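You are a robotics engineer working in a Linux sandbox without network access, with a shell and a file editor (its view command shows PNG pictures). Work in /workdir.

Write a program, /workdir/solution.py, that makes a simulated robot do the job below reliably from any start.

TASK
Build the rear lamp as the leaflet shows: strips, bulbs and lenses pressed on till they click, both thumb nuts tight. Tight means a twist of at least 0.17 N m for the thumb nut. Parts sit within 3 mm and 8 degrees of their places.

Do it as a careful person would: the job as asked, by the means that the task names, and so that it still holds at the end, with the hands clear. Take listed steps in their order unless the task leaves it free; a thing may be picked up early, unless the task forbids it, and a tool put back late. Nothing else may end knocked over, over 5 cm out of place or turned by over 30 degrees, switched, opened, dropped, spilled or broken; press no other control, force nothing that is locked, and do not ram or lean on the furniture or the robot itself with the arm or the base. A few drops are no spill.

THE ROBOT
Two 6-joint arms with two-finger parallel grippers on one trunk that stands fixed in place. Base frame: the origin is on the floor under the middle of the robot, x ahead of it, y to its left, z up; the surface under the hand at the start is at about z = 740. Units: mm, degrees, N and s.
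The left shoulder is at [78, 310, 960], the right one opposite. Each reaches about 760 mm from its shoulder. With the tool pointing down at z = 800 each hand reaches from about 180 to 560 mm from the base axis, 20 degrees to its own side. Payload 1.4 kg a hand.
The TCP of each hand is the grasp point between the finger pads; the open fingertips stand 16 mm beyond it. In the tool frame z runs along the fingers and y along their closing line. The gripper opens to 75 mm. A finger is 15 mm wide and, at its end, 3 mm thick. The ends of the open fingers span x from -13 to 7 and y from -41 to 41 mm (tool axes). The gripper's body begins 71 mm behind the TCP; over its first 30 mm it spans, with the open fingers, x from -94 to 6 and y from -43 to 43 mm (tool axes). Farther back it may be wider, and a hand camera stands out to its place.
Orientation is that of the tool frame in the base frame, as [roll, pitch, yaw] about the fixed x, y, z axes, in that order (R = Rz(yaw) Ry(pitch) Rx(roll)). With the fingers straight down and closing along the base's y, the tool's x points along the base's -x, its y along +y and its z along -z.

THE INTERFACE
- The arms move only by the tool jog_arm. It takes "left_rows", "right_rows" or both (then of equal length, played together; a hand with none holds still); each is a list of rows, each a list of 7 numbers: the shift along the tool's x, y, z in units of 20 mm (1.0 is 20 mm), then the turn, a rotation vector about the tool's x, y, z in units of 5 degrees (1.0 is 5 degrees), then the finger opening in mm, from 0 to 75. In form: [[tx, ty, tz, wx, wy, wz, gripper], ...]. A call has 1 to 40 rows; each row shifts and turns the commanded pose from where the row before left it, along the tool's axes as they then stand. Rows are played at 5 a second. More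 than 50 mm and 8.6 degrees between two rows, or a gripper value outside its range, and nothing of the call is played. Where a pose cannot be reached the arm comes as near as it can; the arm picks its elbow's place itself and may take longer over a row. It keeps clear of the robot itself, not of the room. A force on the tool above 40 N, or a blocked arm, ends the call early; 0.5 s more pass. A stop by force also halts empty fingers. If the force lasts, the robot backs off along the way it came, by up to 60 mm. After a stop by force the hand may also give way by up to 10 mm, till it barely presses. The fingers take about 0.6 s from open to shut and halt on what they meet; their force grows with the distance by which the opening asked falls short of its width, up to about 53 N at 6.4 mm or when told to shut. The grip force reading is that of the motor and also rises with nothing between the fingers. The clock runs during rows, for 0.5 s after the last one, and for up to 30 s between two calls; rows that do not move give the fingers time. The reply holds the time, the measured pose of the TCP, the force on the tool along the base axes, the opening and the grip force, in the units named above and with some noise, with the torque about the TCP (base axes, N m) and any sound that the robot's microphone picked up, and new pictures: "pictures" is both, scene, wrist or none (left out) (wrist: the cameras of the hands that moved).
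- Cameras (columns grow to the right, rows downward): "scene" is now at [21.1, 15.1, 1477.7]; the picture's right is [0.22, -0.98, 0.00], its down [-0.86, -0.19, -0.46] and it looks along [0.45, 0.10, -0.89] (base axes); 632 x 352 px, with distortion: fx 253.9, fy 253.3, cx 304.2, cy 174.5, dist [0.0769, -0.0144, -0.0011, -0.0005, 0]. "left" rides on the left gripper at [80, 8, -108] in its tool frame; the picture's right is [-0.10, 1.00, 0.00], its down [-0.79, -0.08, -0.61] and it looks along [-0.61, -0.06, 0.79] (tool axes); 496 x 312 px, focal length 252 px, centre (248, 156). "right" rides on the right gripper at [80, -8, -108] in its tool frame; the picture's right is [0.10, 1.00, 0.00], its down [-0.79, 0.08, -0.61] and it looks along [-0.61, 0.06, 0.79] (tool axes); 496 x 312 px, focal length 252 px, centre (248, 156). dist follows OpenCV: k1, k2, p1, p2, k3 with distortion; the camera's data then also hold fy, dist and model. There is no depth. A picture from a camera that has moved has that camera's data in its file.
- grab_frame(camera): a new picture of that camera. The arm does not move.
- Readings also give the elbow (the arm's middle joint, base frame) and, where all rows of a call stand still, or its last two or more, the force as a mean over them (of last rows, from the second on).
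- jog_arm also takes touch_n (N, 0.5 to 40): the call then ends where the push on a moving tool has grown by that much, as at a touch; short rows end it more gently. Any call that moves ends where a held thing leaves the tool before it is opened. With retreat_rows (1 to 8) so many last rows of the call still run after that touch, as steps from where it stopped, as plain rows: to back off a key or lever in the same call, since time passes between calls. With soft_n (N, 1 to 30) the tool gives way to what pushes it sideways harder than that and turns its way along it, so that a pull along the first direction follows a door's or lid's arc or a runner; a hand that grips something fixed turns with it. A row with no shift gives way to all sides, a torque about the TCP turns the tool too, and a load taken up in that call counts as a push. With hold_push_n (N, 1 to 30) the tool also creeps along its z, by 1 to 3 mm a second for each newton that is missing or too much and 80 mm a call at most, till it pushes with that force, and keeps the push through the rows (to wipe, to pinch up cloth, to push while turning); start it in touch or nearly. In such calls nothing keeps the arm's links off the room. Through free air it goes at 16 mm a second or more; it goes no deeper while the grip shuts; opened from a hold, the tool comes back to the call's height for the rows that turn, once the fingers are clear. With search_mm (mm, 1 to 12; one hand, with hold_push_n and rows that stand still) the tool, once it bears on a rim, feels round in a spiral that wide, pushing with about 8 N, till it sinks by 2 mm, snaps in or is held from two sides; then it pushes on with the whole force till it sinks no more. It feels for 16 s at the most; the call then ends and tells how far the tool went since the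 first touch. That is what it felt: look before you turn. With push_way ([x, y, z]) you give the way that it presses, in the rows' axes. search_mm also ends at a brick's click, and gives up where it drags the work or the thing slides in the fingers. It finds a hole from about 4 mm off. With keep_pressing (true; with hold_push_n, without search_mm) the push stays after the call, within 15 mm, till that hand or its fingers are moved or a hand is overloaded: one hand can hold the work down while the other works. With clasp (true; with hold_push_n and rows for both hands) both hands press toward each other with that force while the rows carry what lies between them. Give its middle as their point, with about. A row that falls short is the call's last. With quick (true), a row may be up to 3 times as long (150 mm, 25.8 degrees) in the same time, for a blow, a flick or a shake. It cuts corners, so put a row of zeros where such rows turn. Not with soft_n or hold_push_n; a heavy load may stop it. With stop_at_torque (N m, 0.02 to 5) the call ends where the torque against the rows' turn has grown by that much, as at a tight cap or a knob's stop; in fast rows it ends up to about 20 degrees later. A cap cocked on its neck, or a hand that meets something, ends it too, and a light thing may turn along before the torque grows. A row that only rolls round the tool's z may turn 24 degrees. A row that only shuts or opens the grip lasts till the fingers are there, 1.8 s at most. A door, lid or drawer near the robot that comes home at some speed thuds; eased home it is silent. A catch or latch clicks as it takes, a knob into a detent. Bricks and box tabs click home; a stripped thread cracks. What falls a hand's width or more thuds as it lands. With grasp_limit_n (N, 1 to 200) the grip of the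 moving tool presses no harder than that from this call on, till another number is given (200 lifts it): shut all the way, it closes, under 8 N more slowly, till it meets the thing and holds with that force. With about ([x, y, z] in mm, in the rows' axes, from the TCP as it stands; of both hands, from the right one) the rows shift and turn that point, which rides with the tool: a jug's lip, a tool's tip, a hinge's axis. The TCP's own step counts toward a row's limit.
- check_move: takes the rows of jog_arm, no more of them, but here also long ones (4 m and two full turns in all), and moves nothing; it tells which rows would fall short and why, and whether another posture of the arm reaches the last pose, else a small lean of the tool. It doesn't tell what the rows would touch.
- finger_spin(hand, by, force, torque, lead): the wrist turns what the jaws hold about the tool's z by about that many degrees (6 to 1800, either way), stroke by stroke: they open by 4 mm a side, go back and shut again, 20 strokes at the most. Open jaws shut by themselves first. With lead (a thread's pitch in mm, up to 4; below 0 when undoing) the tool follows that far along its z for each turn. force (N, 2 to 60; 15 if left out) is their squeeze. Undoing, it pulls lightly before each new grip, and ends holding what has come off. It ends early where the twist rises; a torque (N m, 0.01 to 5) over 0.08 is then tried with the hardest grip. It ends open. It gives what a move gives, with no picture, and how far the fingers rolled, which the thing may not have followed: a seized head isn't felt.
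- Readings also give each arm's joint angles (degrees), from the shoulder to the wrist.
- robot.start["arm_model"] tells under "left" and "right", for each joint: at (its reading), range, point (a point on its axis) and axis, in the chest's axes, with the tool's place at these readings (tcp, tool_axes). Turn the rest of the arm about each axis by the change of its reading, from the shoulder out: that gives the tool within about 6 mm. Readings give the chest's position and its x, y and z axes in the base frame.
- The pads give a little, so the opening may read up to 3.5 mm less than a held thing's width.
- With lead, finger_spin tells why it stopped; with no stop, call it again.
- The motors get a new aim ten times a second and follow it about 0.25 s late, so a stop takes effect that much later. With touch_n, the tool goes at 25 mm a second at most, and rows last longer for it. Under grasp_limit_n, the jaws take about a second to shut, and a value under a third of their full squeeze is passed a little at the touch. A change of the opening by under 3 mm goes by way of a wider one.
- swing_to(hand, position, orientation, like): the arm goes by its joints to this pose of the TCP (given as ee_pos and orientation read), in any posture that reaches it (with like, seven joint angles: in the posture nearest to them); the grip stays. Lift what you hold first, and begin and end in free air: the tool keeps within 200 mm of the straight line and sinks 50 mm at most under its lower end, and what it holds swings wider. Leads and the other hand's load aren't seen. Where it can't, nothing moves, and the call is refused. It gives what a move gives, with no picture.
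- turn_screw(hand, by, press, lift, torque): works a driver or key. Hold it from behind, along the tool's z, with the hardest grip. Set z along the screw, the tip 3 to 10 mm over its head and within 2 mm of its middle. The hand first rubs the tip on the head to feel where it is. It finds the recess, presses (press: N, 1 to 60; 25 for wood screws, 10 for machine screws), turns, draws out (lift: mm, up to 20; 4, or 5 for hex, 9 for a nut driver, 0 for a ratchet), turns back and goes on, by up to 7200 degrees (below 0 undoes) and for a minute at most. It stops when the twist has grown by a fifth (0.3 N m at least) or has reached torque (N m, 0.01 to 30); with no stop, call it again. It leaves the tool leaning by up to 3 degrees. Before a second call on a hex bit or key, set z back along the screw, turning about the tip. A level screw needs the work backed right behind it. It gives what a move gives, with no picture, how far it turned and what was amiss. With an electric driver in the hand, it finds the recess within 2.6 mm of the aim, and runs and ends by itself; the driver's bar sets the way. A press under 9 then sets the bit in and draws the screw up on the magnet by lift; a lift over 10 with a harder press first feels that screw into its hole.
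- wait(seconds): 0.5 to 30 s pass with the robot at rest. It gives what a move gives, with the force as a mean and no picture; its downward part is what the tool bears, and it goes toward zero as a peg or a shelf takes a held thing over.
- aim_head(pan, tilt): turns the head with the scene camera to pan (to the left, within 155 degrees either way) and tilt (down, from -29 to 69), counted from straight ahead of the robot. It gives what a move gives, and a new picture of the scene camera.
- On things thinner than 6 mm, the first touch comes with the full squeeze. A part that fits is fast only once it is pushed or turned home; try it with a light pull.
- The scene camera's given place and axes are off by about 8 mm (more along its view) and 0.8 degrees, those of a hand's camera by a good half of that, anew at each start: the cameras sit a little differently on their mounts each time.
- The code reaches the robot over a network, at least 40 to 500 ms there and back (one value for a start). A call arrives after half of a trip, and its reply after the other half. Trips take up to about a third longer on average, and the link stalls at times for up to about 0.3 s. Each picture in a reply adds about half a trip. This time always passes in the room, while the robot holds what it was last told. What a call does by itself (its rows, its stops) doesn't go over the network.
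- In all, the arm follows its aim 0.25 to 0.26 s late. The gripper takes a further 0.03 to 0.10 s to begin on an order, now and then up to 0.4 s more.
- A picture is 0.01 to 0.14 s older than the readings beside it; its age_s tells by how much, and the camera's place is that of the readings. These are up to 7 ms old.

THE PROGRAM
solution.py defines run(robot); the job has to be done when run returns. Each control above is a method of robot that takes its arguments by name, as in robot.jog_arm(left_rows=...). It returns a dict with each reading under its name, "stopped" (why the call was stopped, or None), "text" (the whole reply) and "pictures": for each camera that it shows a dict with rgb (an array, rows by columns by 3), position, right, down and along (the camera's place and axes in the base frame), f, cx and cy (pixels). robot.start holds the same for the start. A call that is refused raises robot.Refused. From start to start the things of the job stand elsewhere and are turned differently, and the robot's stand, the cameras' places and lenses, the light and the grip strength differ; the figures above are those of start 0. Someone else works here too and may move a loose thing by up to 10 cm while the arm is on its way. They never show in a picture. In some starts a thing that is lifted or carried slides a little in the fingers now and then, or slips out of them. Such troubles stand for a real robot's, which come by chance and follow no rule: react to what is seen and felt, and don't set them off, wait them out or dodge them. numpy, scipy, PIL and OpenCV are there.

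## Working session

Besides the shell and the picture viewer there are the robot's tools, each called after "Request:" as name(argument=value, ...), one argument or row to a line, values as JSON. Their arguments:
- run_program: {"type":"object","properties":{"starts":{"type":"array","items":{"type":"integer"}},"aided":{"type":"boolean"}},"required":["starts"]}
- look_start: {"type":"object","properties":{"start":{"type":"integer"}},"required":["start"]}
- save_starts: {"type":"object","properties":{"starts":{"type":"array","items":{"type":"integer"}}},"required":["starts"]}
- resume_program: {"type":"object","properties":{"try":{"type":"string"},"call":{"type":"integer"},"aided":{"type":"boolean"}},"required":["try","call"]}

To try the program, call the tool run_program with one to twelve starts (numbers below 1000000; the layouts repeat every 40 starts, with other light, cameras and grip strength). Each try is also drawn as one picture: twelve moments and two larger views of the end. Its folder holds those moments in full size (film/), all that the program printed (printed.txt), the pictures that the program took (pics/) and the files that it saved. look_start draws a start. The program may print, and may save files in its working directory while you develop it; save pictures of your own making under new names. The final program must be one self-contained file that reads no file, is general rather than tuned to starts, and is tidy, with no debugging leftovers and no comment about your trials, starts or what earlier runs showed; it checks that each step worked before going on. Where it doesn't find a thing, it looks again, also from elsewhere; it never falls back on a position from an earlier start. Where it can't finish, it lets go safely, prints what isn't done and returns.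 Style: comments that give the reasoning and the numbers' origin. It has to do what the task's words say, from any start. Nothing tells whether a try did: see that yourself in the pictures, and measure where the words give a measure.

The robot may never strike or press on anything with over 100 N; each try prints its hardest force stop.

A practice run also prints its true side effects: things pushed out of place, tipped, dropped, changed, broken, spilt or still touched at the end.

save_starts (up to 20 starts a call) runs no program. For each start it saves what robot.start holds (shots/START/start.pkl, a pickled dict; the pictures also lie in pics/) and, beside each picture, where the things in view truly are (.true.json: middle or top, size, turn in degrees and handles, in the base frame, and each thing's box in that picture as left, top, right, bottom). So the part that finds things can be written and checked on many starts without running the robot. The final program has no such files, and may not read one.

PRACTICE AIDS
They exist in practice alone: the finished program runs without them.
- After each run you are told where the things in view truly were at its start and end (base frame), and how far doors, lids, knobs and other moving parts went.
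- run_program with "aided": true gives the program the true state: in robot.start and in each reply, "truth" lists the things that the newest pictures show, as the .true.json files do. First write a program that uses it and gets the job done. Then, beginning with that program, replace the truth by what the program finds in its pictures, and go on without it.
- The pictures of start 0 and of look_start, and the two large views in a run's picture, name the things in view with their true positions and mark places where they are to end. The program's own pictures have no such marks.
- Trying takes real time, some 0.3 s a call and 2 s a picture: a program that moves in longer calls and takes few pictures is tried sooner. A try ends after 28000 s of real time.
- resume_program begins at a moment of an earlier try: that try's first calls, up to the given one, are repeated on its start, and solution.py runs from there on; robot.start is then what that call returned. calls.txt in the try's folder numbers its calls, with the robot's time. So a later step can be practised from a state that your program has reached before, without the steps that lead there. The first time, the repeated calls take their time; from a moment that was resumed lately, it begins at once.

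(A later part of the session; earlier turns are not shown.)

```bash
cd /workdir; cmp solution.py final_048.py && echo same; ls runs/048_start432 runs/048_start433; cat runs/048_start432/printed.txt; echo ----; cat runs/048_start433/printed.txt; ls runs/048_start432/pics | wc -l; ls runs/048_start433/pics | wc -l
```

```text
same
runs/048_start432:
calls.txt
film
film.png
pics
printed.txt
solution.py

runs/048_start433:
calls.txt
film
film.png
pics
printed.txt
solution.py
the fingers don't get to the strip; trying again
the left arm was stopped on its way; trying again
the fingers missed the strip; trying again
the strip isn't where it was; trying again
the strip is out of the hands' reach; trying again
the strip is out of the hands' reach; trying again
the strip is out of the hands' reach; trying again
Giving up: the strip is out of the hands' reach.
Not done: strip, cup, cup, cup, cup, orange bulb, red bulb, white bulb, red bulb, orange lens, red lens, white lens, red lens, bezel, nut, nut, a nut isn't tight, a nut isn't tight.
----
the fingers missed the nut; trying again
the fingers have no room at the nut; trying again
the nut doesn't show clearly; trying again
the nut doesn't show clearly; trying again
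the nut is out of the hands' reach; trying again
the nut is out of the hands' reach; trying again
the nut is out of the hands' reach; trying again
Giving up: the nut is out of the hands' reach.
Not done: nut, a nut isn't tight, a nut isn't tight.
100
366
```

View /workdir/runs/048_start432/film.png

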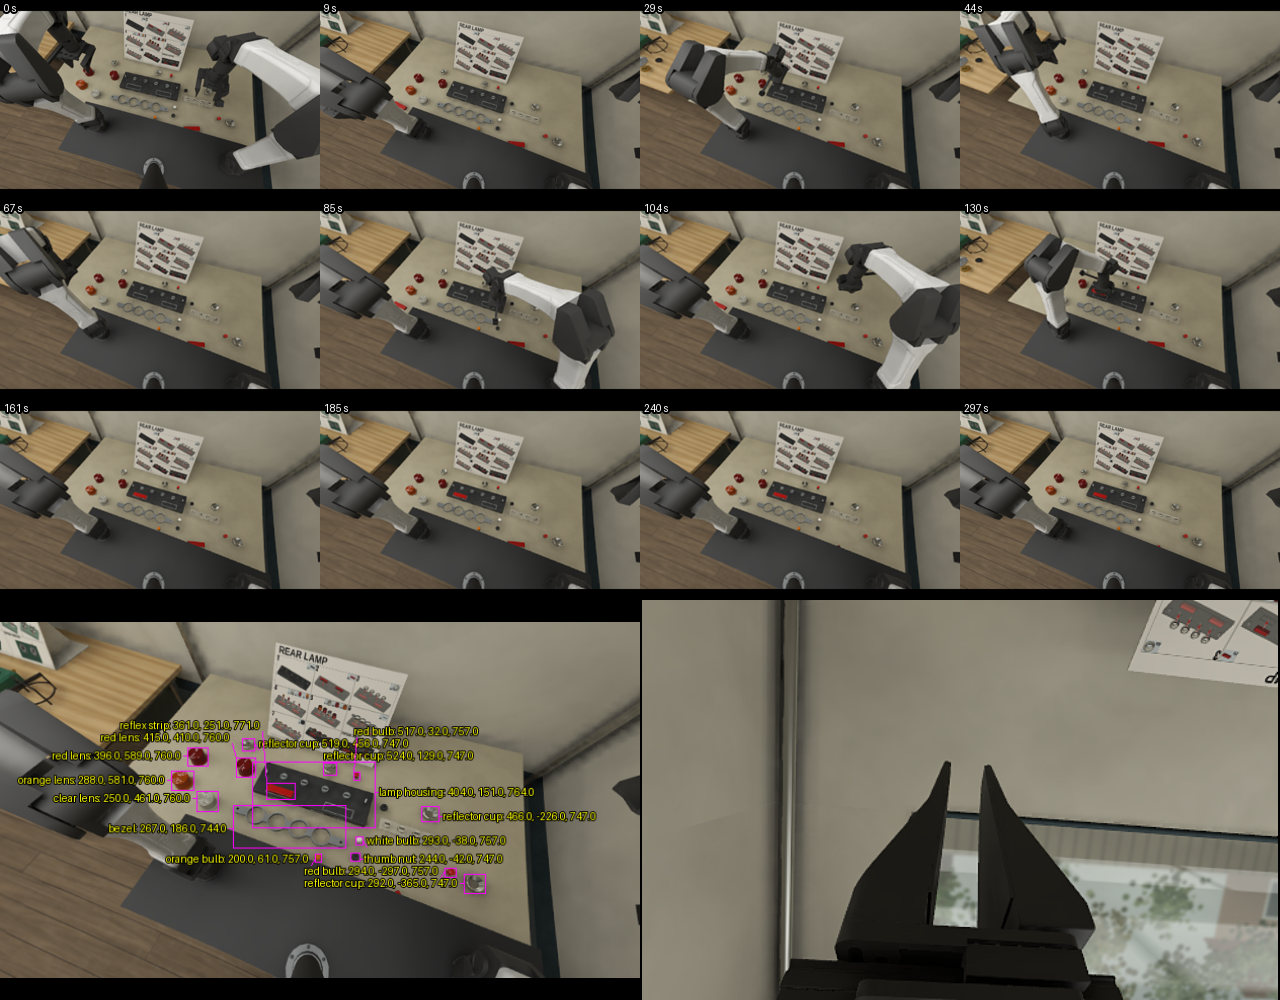

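View /workdir/runs/048_start433/film.png

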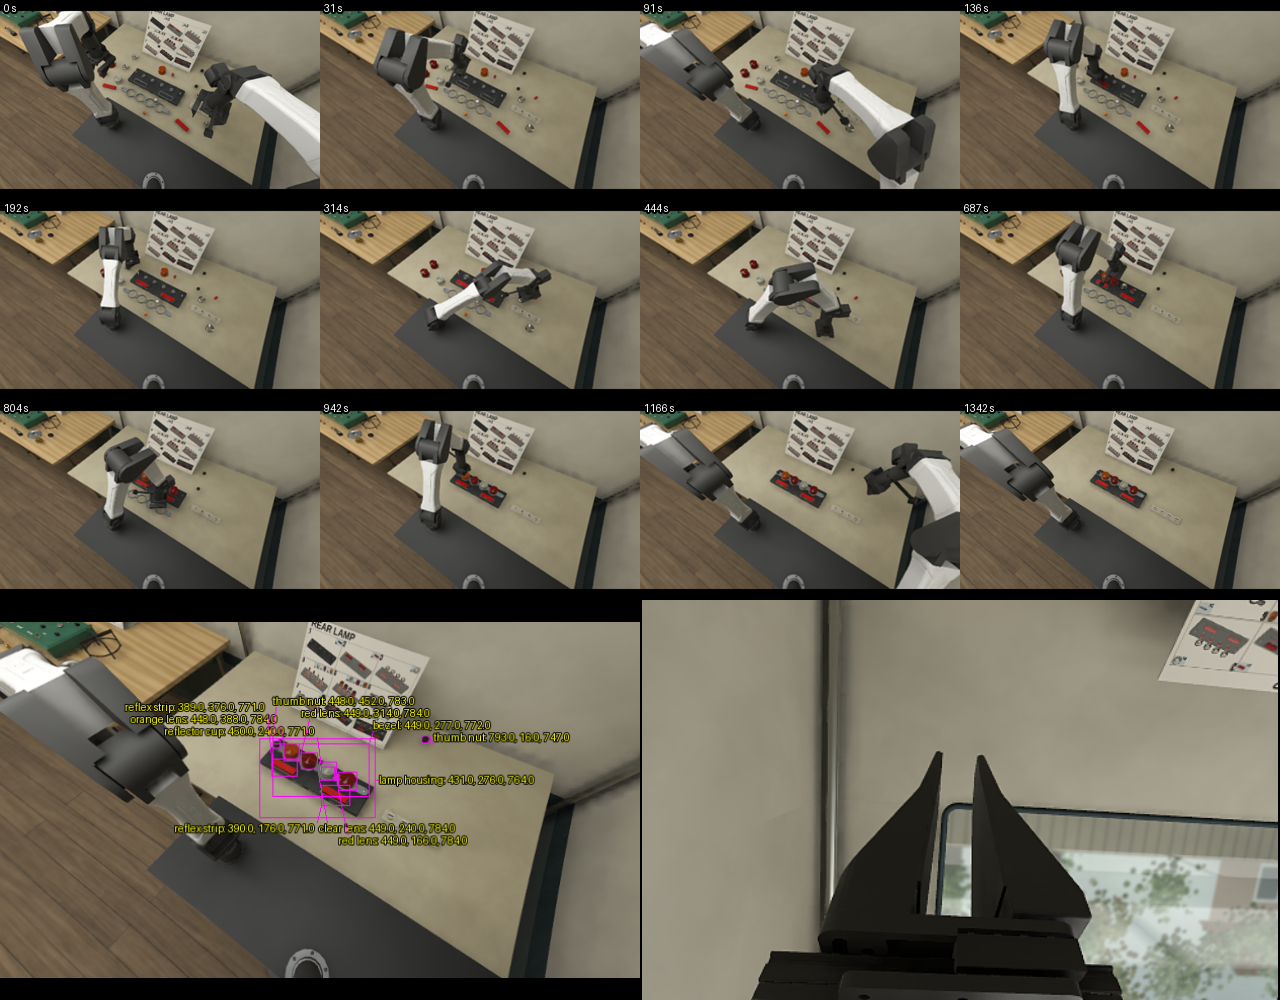

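```bash
cd /workdir; cut -c1-200 runs/048_start432/calls.txt | tail -70; ls runs/048_start432/pics | tail -50 | tr '\n' ' '
```

```text
8 19.5 s jog_arm
9 22.1 s jog_arm
10 26.2 s jog_arm
11 29.3 s jog_arm
12 33.0 s jog_arm
13 36.8 s jog_arm
14 41.6 s jog_arm
15 44.4 s jog_arm
16 47.5 s jog_arm
17 53.6 s jog_arm
18 58.2 s jog_arm
19 60.9 s jog_arm
20 63.8 s jog_arm
21 67.0 s jog_arm
22 71.5 s jog_arm
23 73.1 s jog_arm
24 74.5 s jog_arm
25 75.9 s jog_arm
26 79.0 s jog_arm
27 81.6 s jog_arm
28 85.4 s jog_arm
29 87.9 s jog_arm
30 92.7 s jog_arm
31 95.2 s jog_arm
32 98.0 s jog_arm
33 103.8 s jog_arm
34 106.8 s jog_arm
35 113.9 s jog_arm
36 116.0 s jog_arm
37 118.0 s jog_arm
38 119.9 s jog_arm
39 121.3 s jog_arm
40 122.6 s jog_arm
41 123.8 s jog_arm
42 130.1 s jog_arm
43 131.9 s jog_arm
44 133.1 s jog_arm
45 134.9 s jog_arm
46 136.7 s jog_arm
47 138.5 s jog_arm
48 140.4 s jog_arm
49 141.5 s jog_arm
50 143.2 s jog_arm
51 144.3 s jog_arm
52 145.9 s jog_arm
53 160.8 s jog_arm
54 164.5 s jog_arm
55 166.2 s jog_arm
56 167.5 s jog_arm
57 168.9 s jog_arm
58 171.0 s jog_arm
59 184.9 s jog_arm
60 190.9 s jog_arm
61 194.0 s jog_arm
62 207.8 s jog_arm
63 211.8 s jog_arm
64 215.1 s jog_arm
65 217.1 s jog_arm
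66 219.1 s jog_arm
67 223.1 s jog_arm
68 224.7 s jog_arm
69 226.7 s jog_arm
70 239.9 s jog_arm
71 245.9 s jog_arm
72 252.5 s jog_arm
73 255.6 s jog_arm
74 258.2 s jog_arm
75 261.4 s jog_arm
76 292.6 s jog_arm
77 296.6 s jog_arm
036_right.json 036_right.png 038_right.json 038_right.png 039_right.json 039_right.png 041_right.json 041_right.png 042_right.json 042_right.png 044_right.json 044_right.png 045_right.json 045_right.png 047_right.json 047_right.png 049_right.json 049_right.png 052_left.json 052_left.png 053_left.json 053_left.png 059_left.json 059_left.png 061_left.json 061_left.png 071_left.json 071_left.png 075_right.json 075_right.png 076_right.json 076_right.png 083_left.json 083_left.png 084_left.json 084_left.png 087_right.json 087_right.png 088_right.json 088_right.png 089_right.json 089_right.png 097_left.json 097_left.png 100_right.json 100_right.png 101_right.json 101_right.png 102_right.json 102_right.png 
```

```bash
cd /workdir; cut -c1-160 runs/048_start433/calls.txt | tail -60; ls runs/048_start433/pics | grep png | tail -30 | tr '\n' ' '
```

```text
462 1121.2 s jog_arm
463 1122.9 s jog_arm
464 1125.0 s jog_arm
465 1129.1 s jog_arm
466 1131.0 s jog_arm
467 1132.9 s jog_arm
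468 1135.3 s jog_arm
469 1138.3 s jog_arm
470 1140.2 s jog_arm
471 1142.1 s jog_arm
472 1144.0 s jog_arm
473 1148.0 s jog_arm
474 1150.8 s jog_arm
475 1156.0 s jog_arm
476 1162.3 s jog_arm
477 1165.7 s jog_arm
478 1170.7 s jog_arm
479 1176.0 s jog_arm
480 1180.7 s jog_arm
481 1184.7 s jog_arm
482 1187.8 s jog_arm
483 1190.4 s jog_arm
484 1193.0 s jog_arm
485 1197.4 s jog_arm
486 1202.3 s jog_arm
487 1207.5 s jog_arm
488 1212.6 s jog_arm
489 1214.9 s jog_arm
490 1217.7 s jog_arm
491 1219.9 s jog_arm
492 1225.2 s jog_arm
493 1227.7 s jog_arm
494 1230.5 s jog_arm
495 1235.3 s jog_arm
496 1238.1 s jog_arm
497 1241.7 s jog_arm
498 1245.6 s jog_arm
499 1248.5 s jog_arm
500 1254.8 s jog_arm
501 1263.0 s jog_arm
502 1268.2 s jog_arm
503 1271.8 s jog_arm
504 1275.5 s jog_arm
505 1277.7 s jog_arm
506 1280.6 s jog_arm
507 1285.2 s jog_arm
508 1288.1 s jog_arm
509 1293.2 s jog_arm
510 1295.8 s jog_arm
511 1298.9 s jog_arm
512 1302.3 s jog_arm
513 1308.3 s jog_arm
514 1312.8 s jog_arm
515 1318.2 s jog_arm
516 1321.3 s jog_arm
517 1323.9 s jog_arm
518 1329.5 s jog_arm
519 1335.1 s jog_arm
520 1338.2 s jog_arm
521 1341.5 s jog_arm
545_left.png 546_left.png 547_left.png 548_left.png 549_left.png 551_left.png 552_left.png 553_left.png 554_left.png 555_left.png 556_left.png 557_left.png 558_left.png 559_left.png 560_left.png 561_left.png 562_left.png 563_left.png 564_left.png 565_left.png 566_left.png 568_left.png 569_left.png 570_left.png 571_left.png 572_left.png 574_right.png 575_right.png 576_right.png 577_right.png 
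```

```bash
cd /workdir; for r in 046 047 048; do for d in runs/${r}_*; do echo $d $(stat -c %y $d/solution.py | cut -c12-19) $(stat -c %y $d/printed.txt | cut -c12-19) $(ls -tr --full-time $d/pics | sed -n 2p | awk '{print substr($7,1,8)}') $(tail -1 $d/calls.txt); done; done; stat -c '%y %n' final_048.py solution.py
python - <<'E'
import cv2, numpy as np, glob, os
def sheet(d, names, out, cols=3):
    ims=[]
    for n in names:
        im=cv2.imread(f'{d}/pics/{n}')
        im=cv2.resize(im,(496,312))
        cv2.putText(im,n,(5,18),0,0.6,(0,255,255),2)
        ims.append(im)
    while len(ims)%cols: ims.append(np.zeros_like(ims[0]))
    cv2.imwrite(out,np.vstack([np.hstack(ims[i:i+cols]) for i in range(0,len(ims),cols)]))
d='runs/048_start432'
n=sorted(os.path.basename(p) for p in glob.glob(d+'/pics/*.png'))
sheet(d,n[-13:-1],'/tmp/s432.png')
d='runs/048_start433'
n=sorted(os.path.basename(p) for p in glob.glob(d+'/pics/*.png'))
print(n[-70:])
E
```

```text
runs/046_start400 17:52:35 18:37:18 00:00:00 712 1694.9 s jog_arm
runs/046_start401 17:53:26 18:32:27 00:00:00 692 1549.3 s jog_arm
runs/046_start402 17:53:21 18:36:40 00:00:00 792 1692.0 s jog_arm
runs/046_start403 17:52:58 18:35:27 00:00:00 786 1606.8 s jog_arm
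runs/046_start404 17:52:57 18:34:39 00:00:00 789 1728.0 s jog_arm
runs/046_start405 17:52:34 18:43:21 00:00:00 699 1745.5 s jog_arm
runs/046_start406 17:52:59 18:35:30 00:00:00 737 1626.3 s jog_arm
runs/046_start407 17:53:28 18:36:13 00:00:00 718 1675.5 s jog_arm
runs/046_start408 17:53:24 18:35:27 00:00:00 878 1794.5 s jog_arm
runs/046_start409 17:52:35 18:36:53 00:00:00 740 1802.7 s jog_arm
runs/046_start410 17:52:58 18:31:28 00:00:00 694 1534.6 s jog_arm
runs/046_start411 17:52:35 18:31:35 00:00:00 718 1477.3 s jog_arm
runs/047_start412 19:07:06 19:52:40 00:00:00 686 1504.5 s jog_arm
runs/047_start413 19:05:41 19:54:04 00:00:00 743 1567.3 s jog_arm
runs/047_start414 19:04:46 19:50:59 00:00:00 671 1479.2 s jog_arm
runs/047_start415 19:03:53 19:58:29 00:00:00 822 1793.7 s jog_arm
runs/047_start416 19:04:45 20:02:28 00:00:00 840 1991.6 s jog_arm
runs/047_start417 19:06:21 19:54:06 00:00:00 736 1552.4 s jog_arm
runs/047_start418 19:04:41 19:54:43 00:00:00 765 1691.5 s jog_arm
runs/047_start419 19:07:12 19:59:02 00:00:00 734 1786.0 s jog_arm
runs/047_start420 19:04:19 20:12:40 00:00:00 938 2063.3 s jog_arm
runs/047_start421 19:03:56 19:55:29 00:00:00 712 1615.8 s jog_arm
runs/047_start422 19:03:55 19:54:17 00:00:00 873 2415.0 s jog_arm
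runs/047_start423 19:03:36 19:56:24 00:00:00 740 1651.8 s jog_arm
runs/048_start422 20:21:52 21:11:58 00:00:00 734 1539.2 s jog_arm
runs/048_start424 20:23:57 21:27:02 00:00:00 1007 1945.3 s jog_arm
runs/048_start425 20:23:48 21:15:43 00:00:00 794 1668.9 s jog_arm
runs/048_start426 20:23:56 21:09:51 00:00:00 645 1407.8 s jog_arm
runs/048_start427 20:22:54 21:24:20 00:00:00 759 2000.4 s jog_arm
runs/048_start428 20:22:53 21:12:46 00:00:00 703 1527.9 s jog_arm
runs/048_start429 20:23:00 21:17:28 00:00:00 846 1811.8 s jog_arm
runs/048_start430 20:23:01 21:11:00 00:00:00 658 1467.8 s jog_arm
runs/048_start431 20:23:48 21:16:10 00:00:00 791 1734.3 s jog_arm
runs/048_start432 20:21:56 20:37:12 00:00:00 77 296.6 s jog_arm
runs/048_start433 20:21:56 20:59:03 00:00:00 521 1341.5 s jog_arm
runs/048_start434 20:21:56 21:11:46 00:00:00 696 1496.2 s jog_arm
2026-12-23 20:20:02.819955634 +0000 final_048.py
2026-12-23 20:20:02.749544238 +0000 solution.py
['380_left.png', '395_left.png', '396_left.png', '397_left.png', '403_left.png', '404_left.png', '427_left.png', '428_left.png', '429_left.png', '434_left.png', '442_left.png', '443_left.png', '444_left.png', '450_left.png', '451_left.png', '462_left.png', '463_left.png', '508_left.png', '509_left.png', '511_left.png', '516_left.png', '517_left.png', '520_left.png', '521_left.png', '524_left.png', '525_left.png', '528_left.png', '529_left.png', '530_left.png', '532_right.png', '534_right.png', '535_right.png', '536_right.png', '538_left.png', '539_left.png', '540_left.png', '541_left.png', '542_left.png', '543_left.png', '544_left.png', '545_left.png', '546_left.png', '547_left.png', '548_left.png', '549_left.png', '551_left.png', '552_left.png', '553_left.png', '554_left.png', '555_left.png', '556_left.png', '557_left.png', '558_left.png',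 '559_left.png', '560_left.png', '561_left.png', '562_left.png', '563_left.png', '564_left.png', '565_left.png', '566_left.png', '568_left.png', '569_left.png', '570_left.png', '571_left.png', '572_left.png', '574_right.png', '575_right.png', '576_right.png', '577_right.png']
```

View /tmp/s432.png

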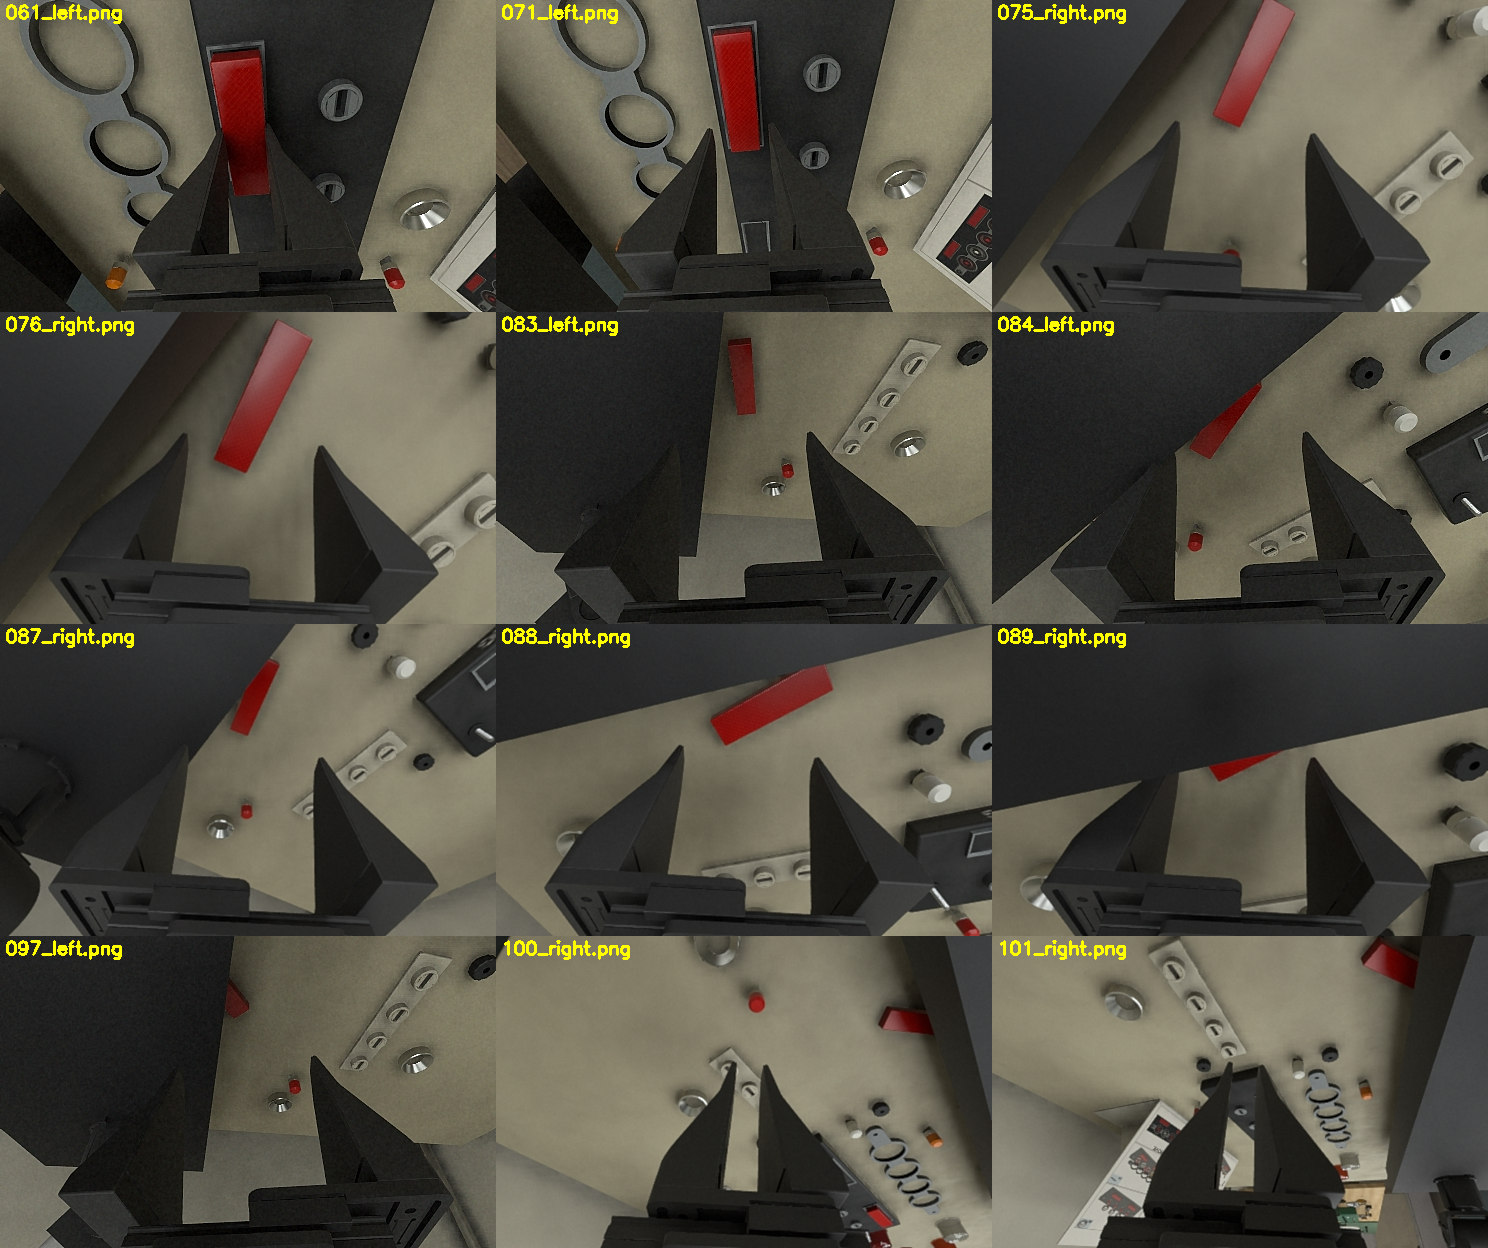

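```bash
cd /workdir; python - <<'E'
import cv2, numpy as np, glob, os
def sheet(d, names, out, cols=3):
    ims=[]
    for n in names:
        im=cv2.imread(f'{d}/pics/{n}')
        im=cv2.resize(im,(496,312))
        cv2.putText(im,n,(5,18),0,0.6,(0,255,255),2)
        ims.append(im)
    while len(ims)%cols: ims.append(np.zeros_like(ims[0]))
    cv2.imwrite(out,np.vstack([np.hstack(ims[i:i+cols]) for i in range(0,len(ims),cols)]))
sheet('runs/048_start433',['508_left.png','509_left.png','511_left.png','516_left.png','517_left.png','520_left.png','521_left.png','524_left.png','525_left.png','528_left.png','529_left.png','530_left.png'],'/tmp/s433.png')
E
grep -n "import \|open(\|truth\|pickle\|imwrite" solution.py | head -20; python -m py_compile solution.py && echo compiles
```

```text
11:from contextlib import contextmanager, suppress
12:from functools import lru_cache
13:from itertools import islice, product
15:import cv2
16:import numpy as np
compiles
```

View /tmp/s433.png

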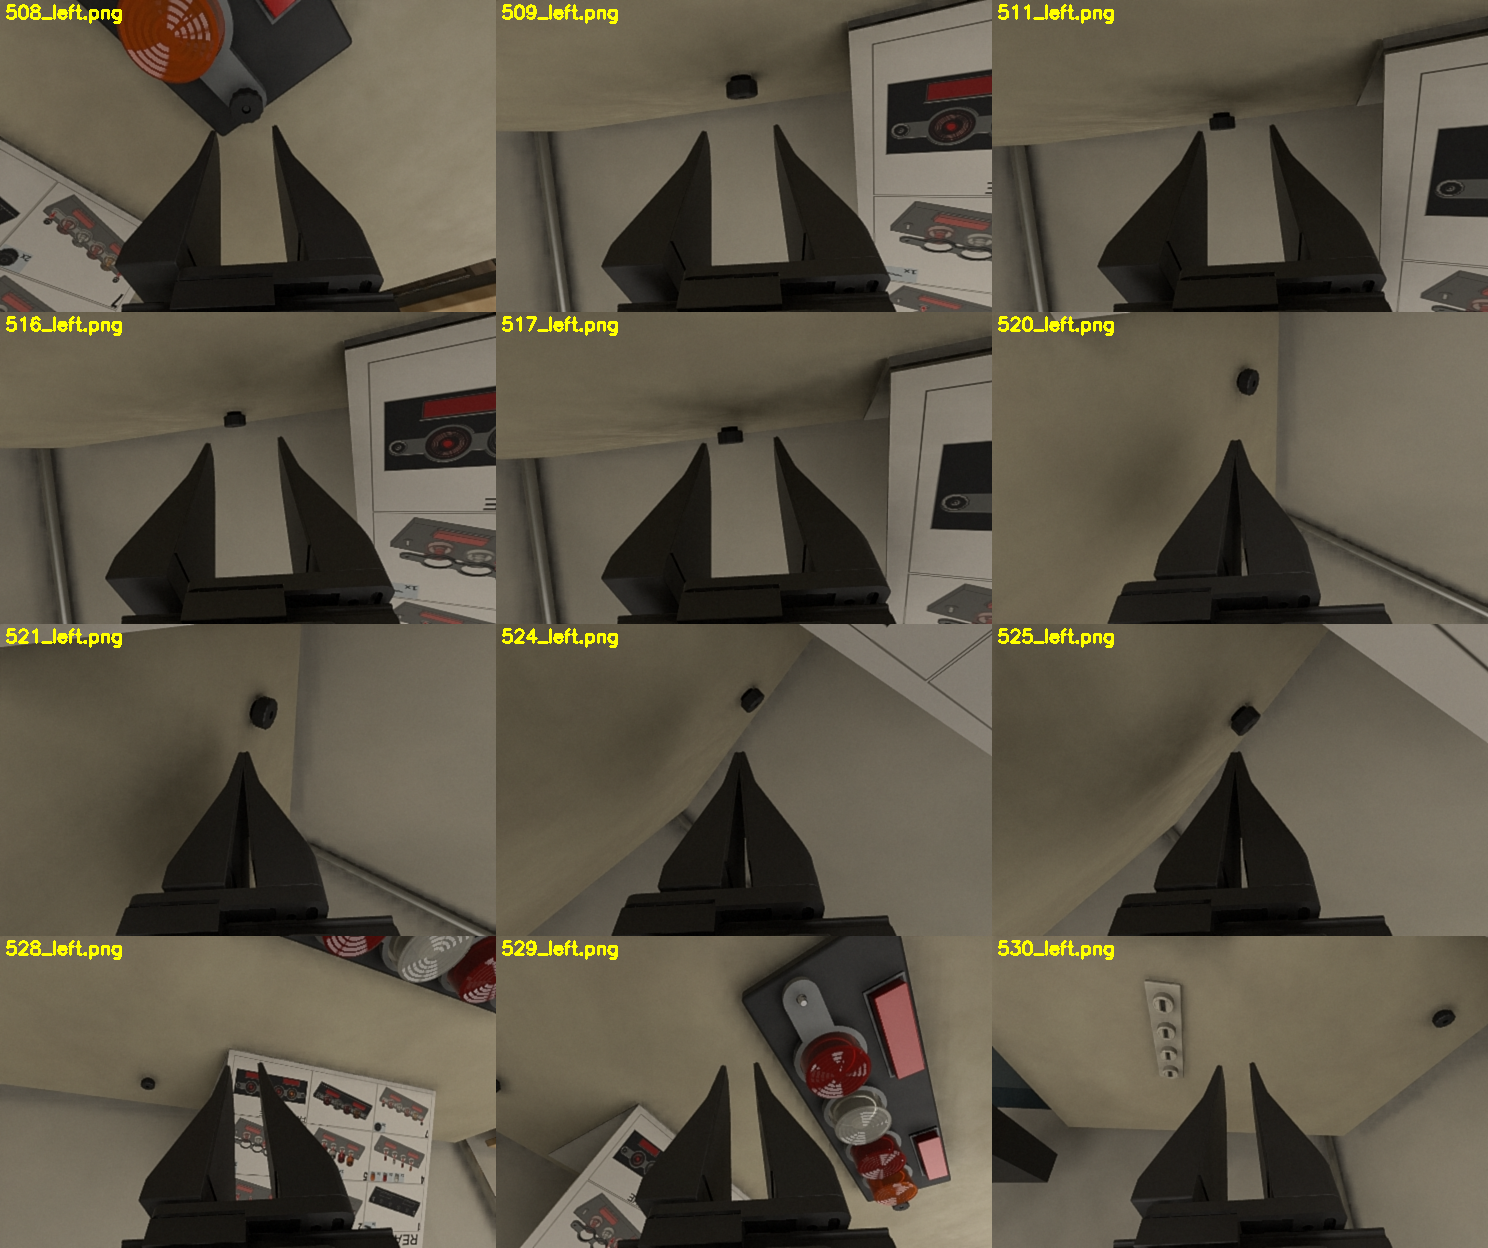

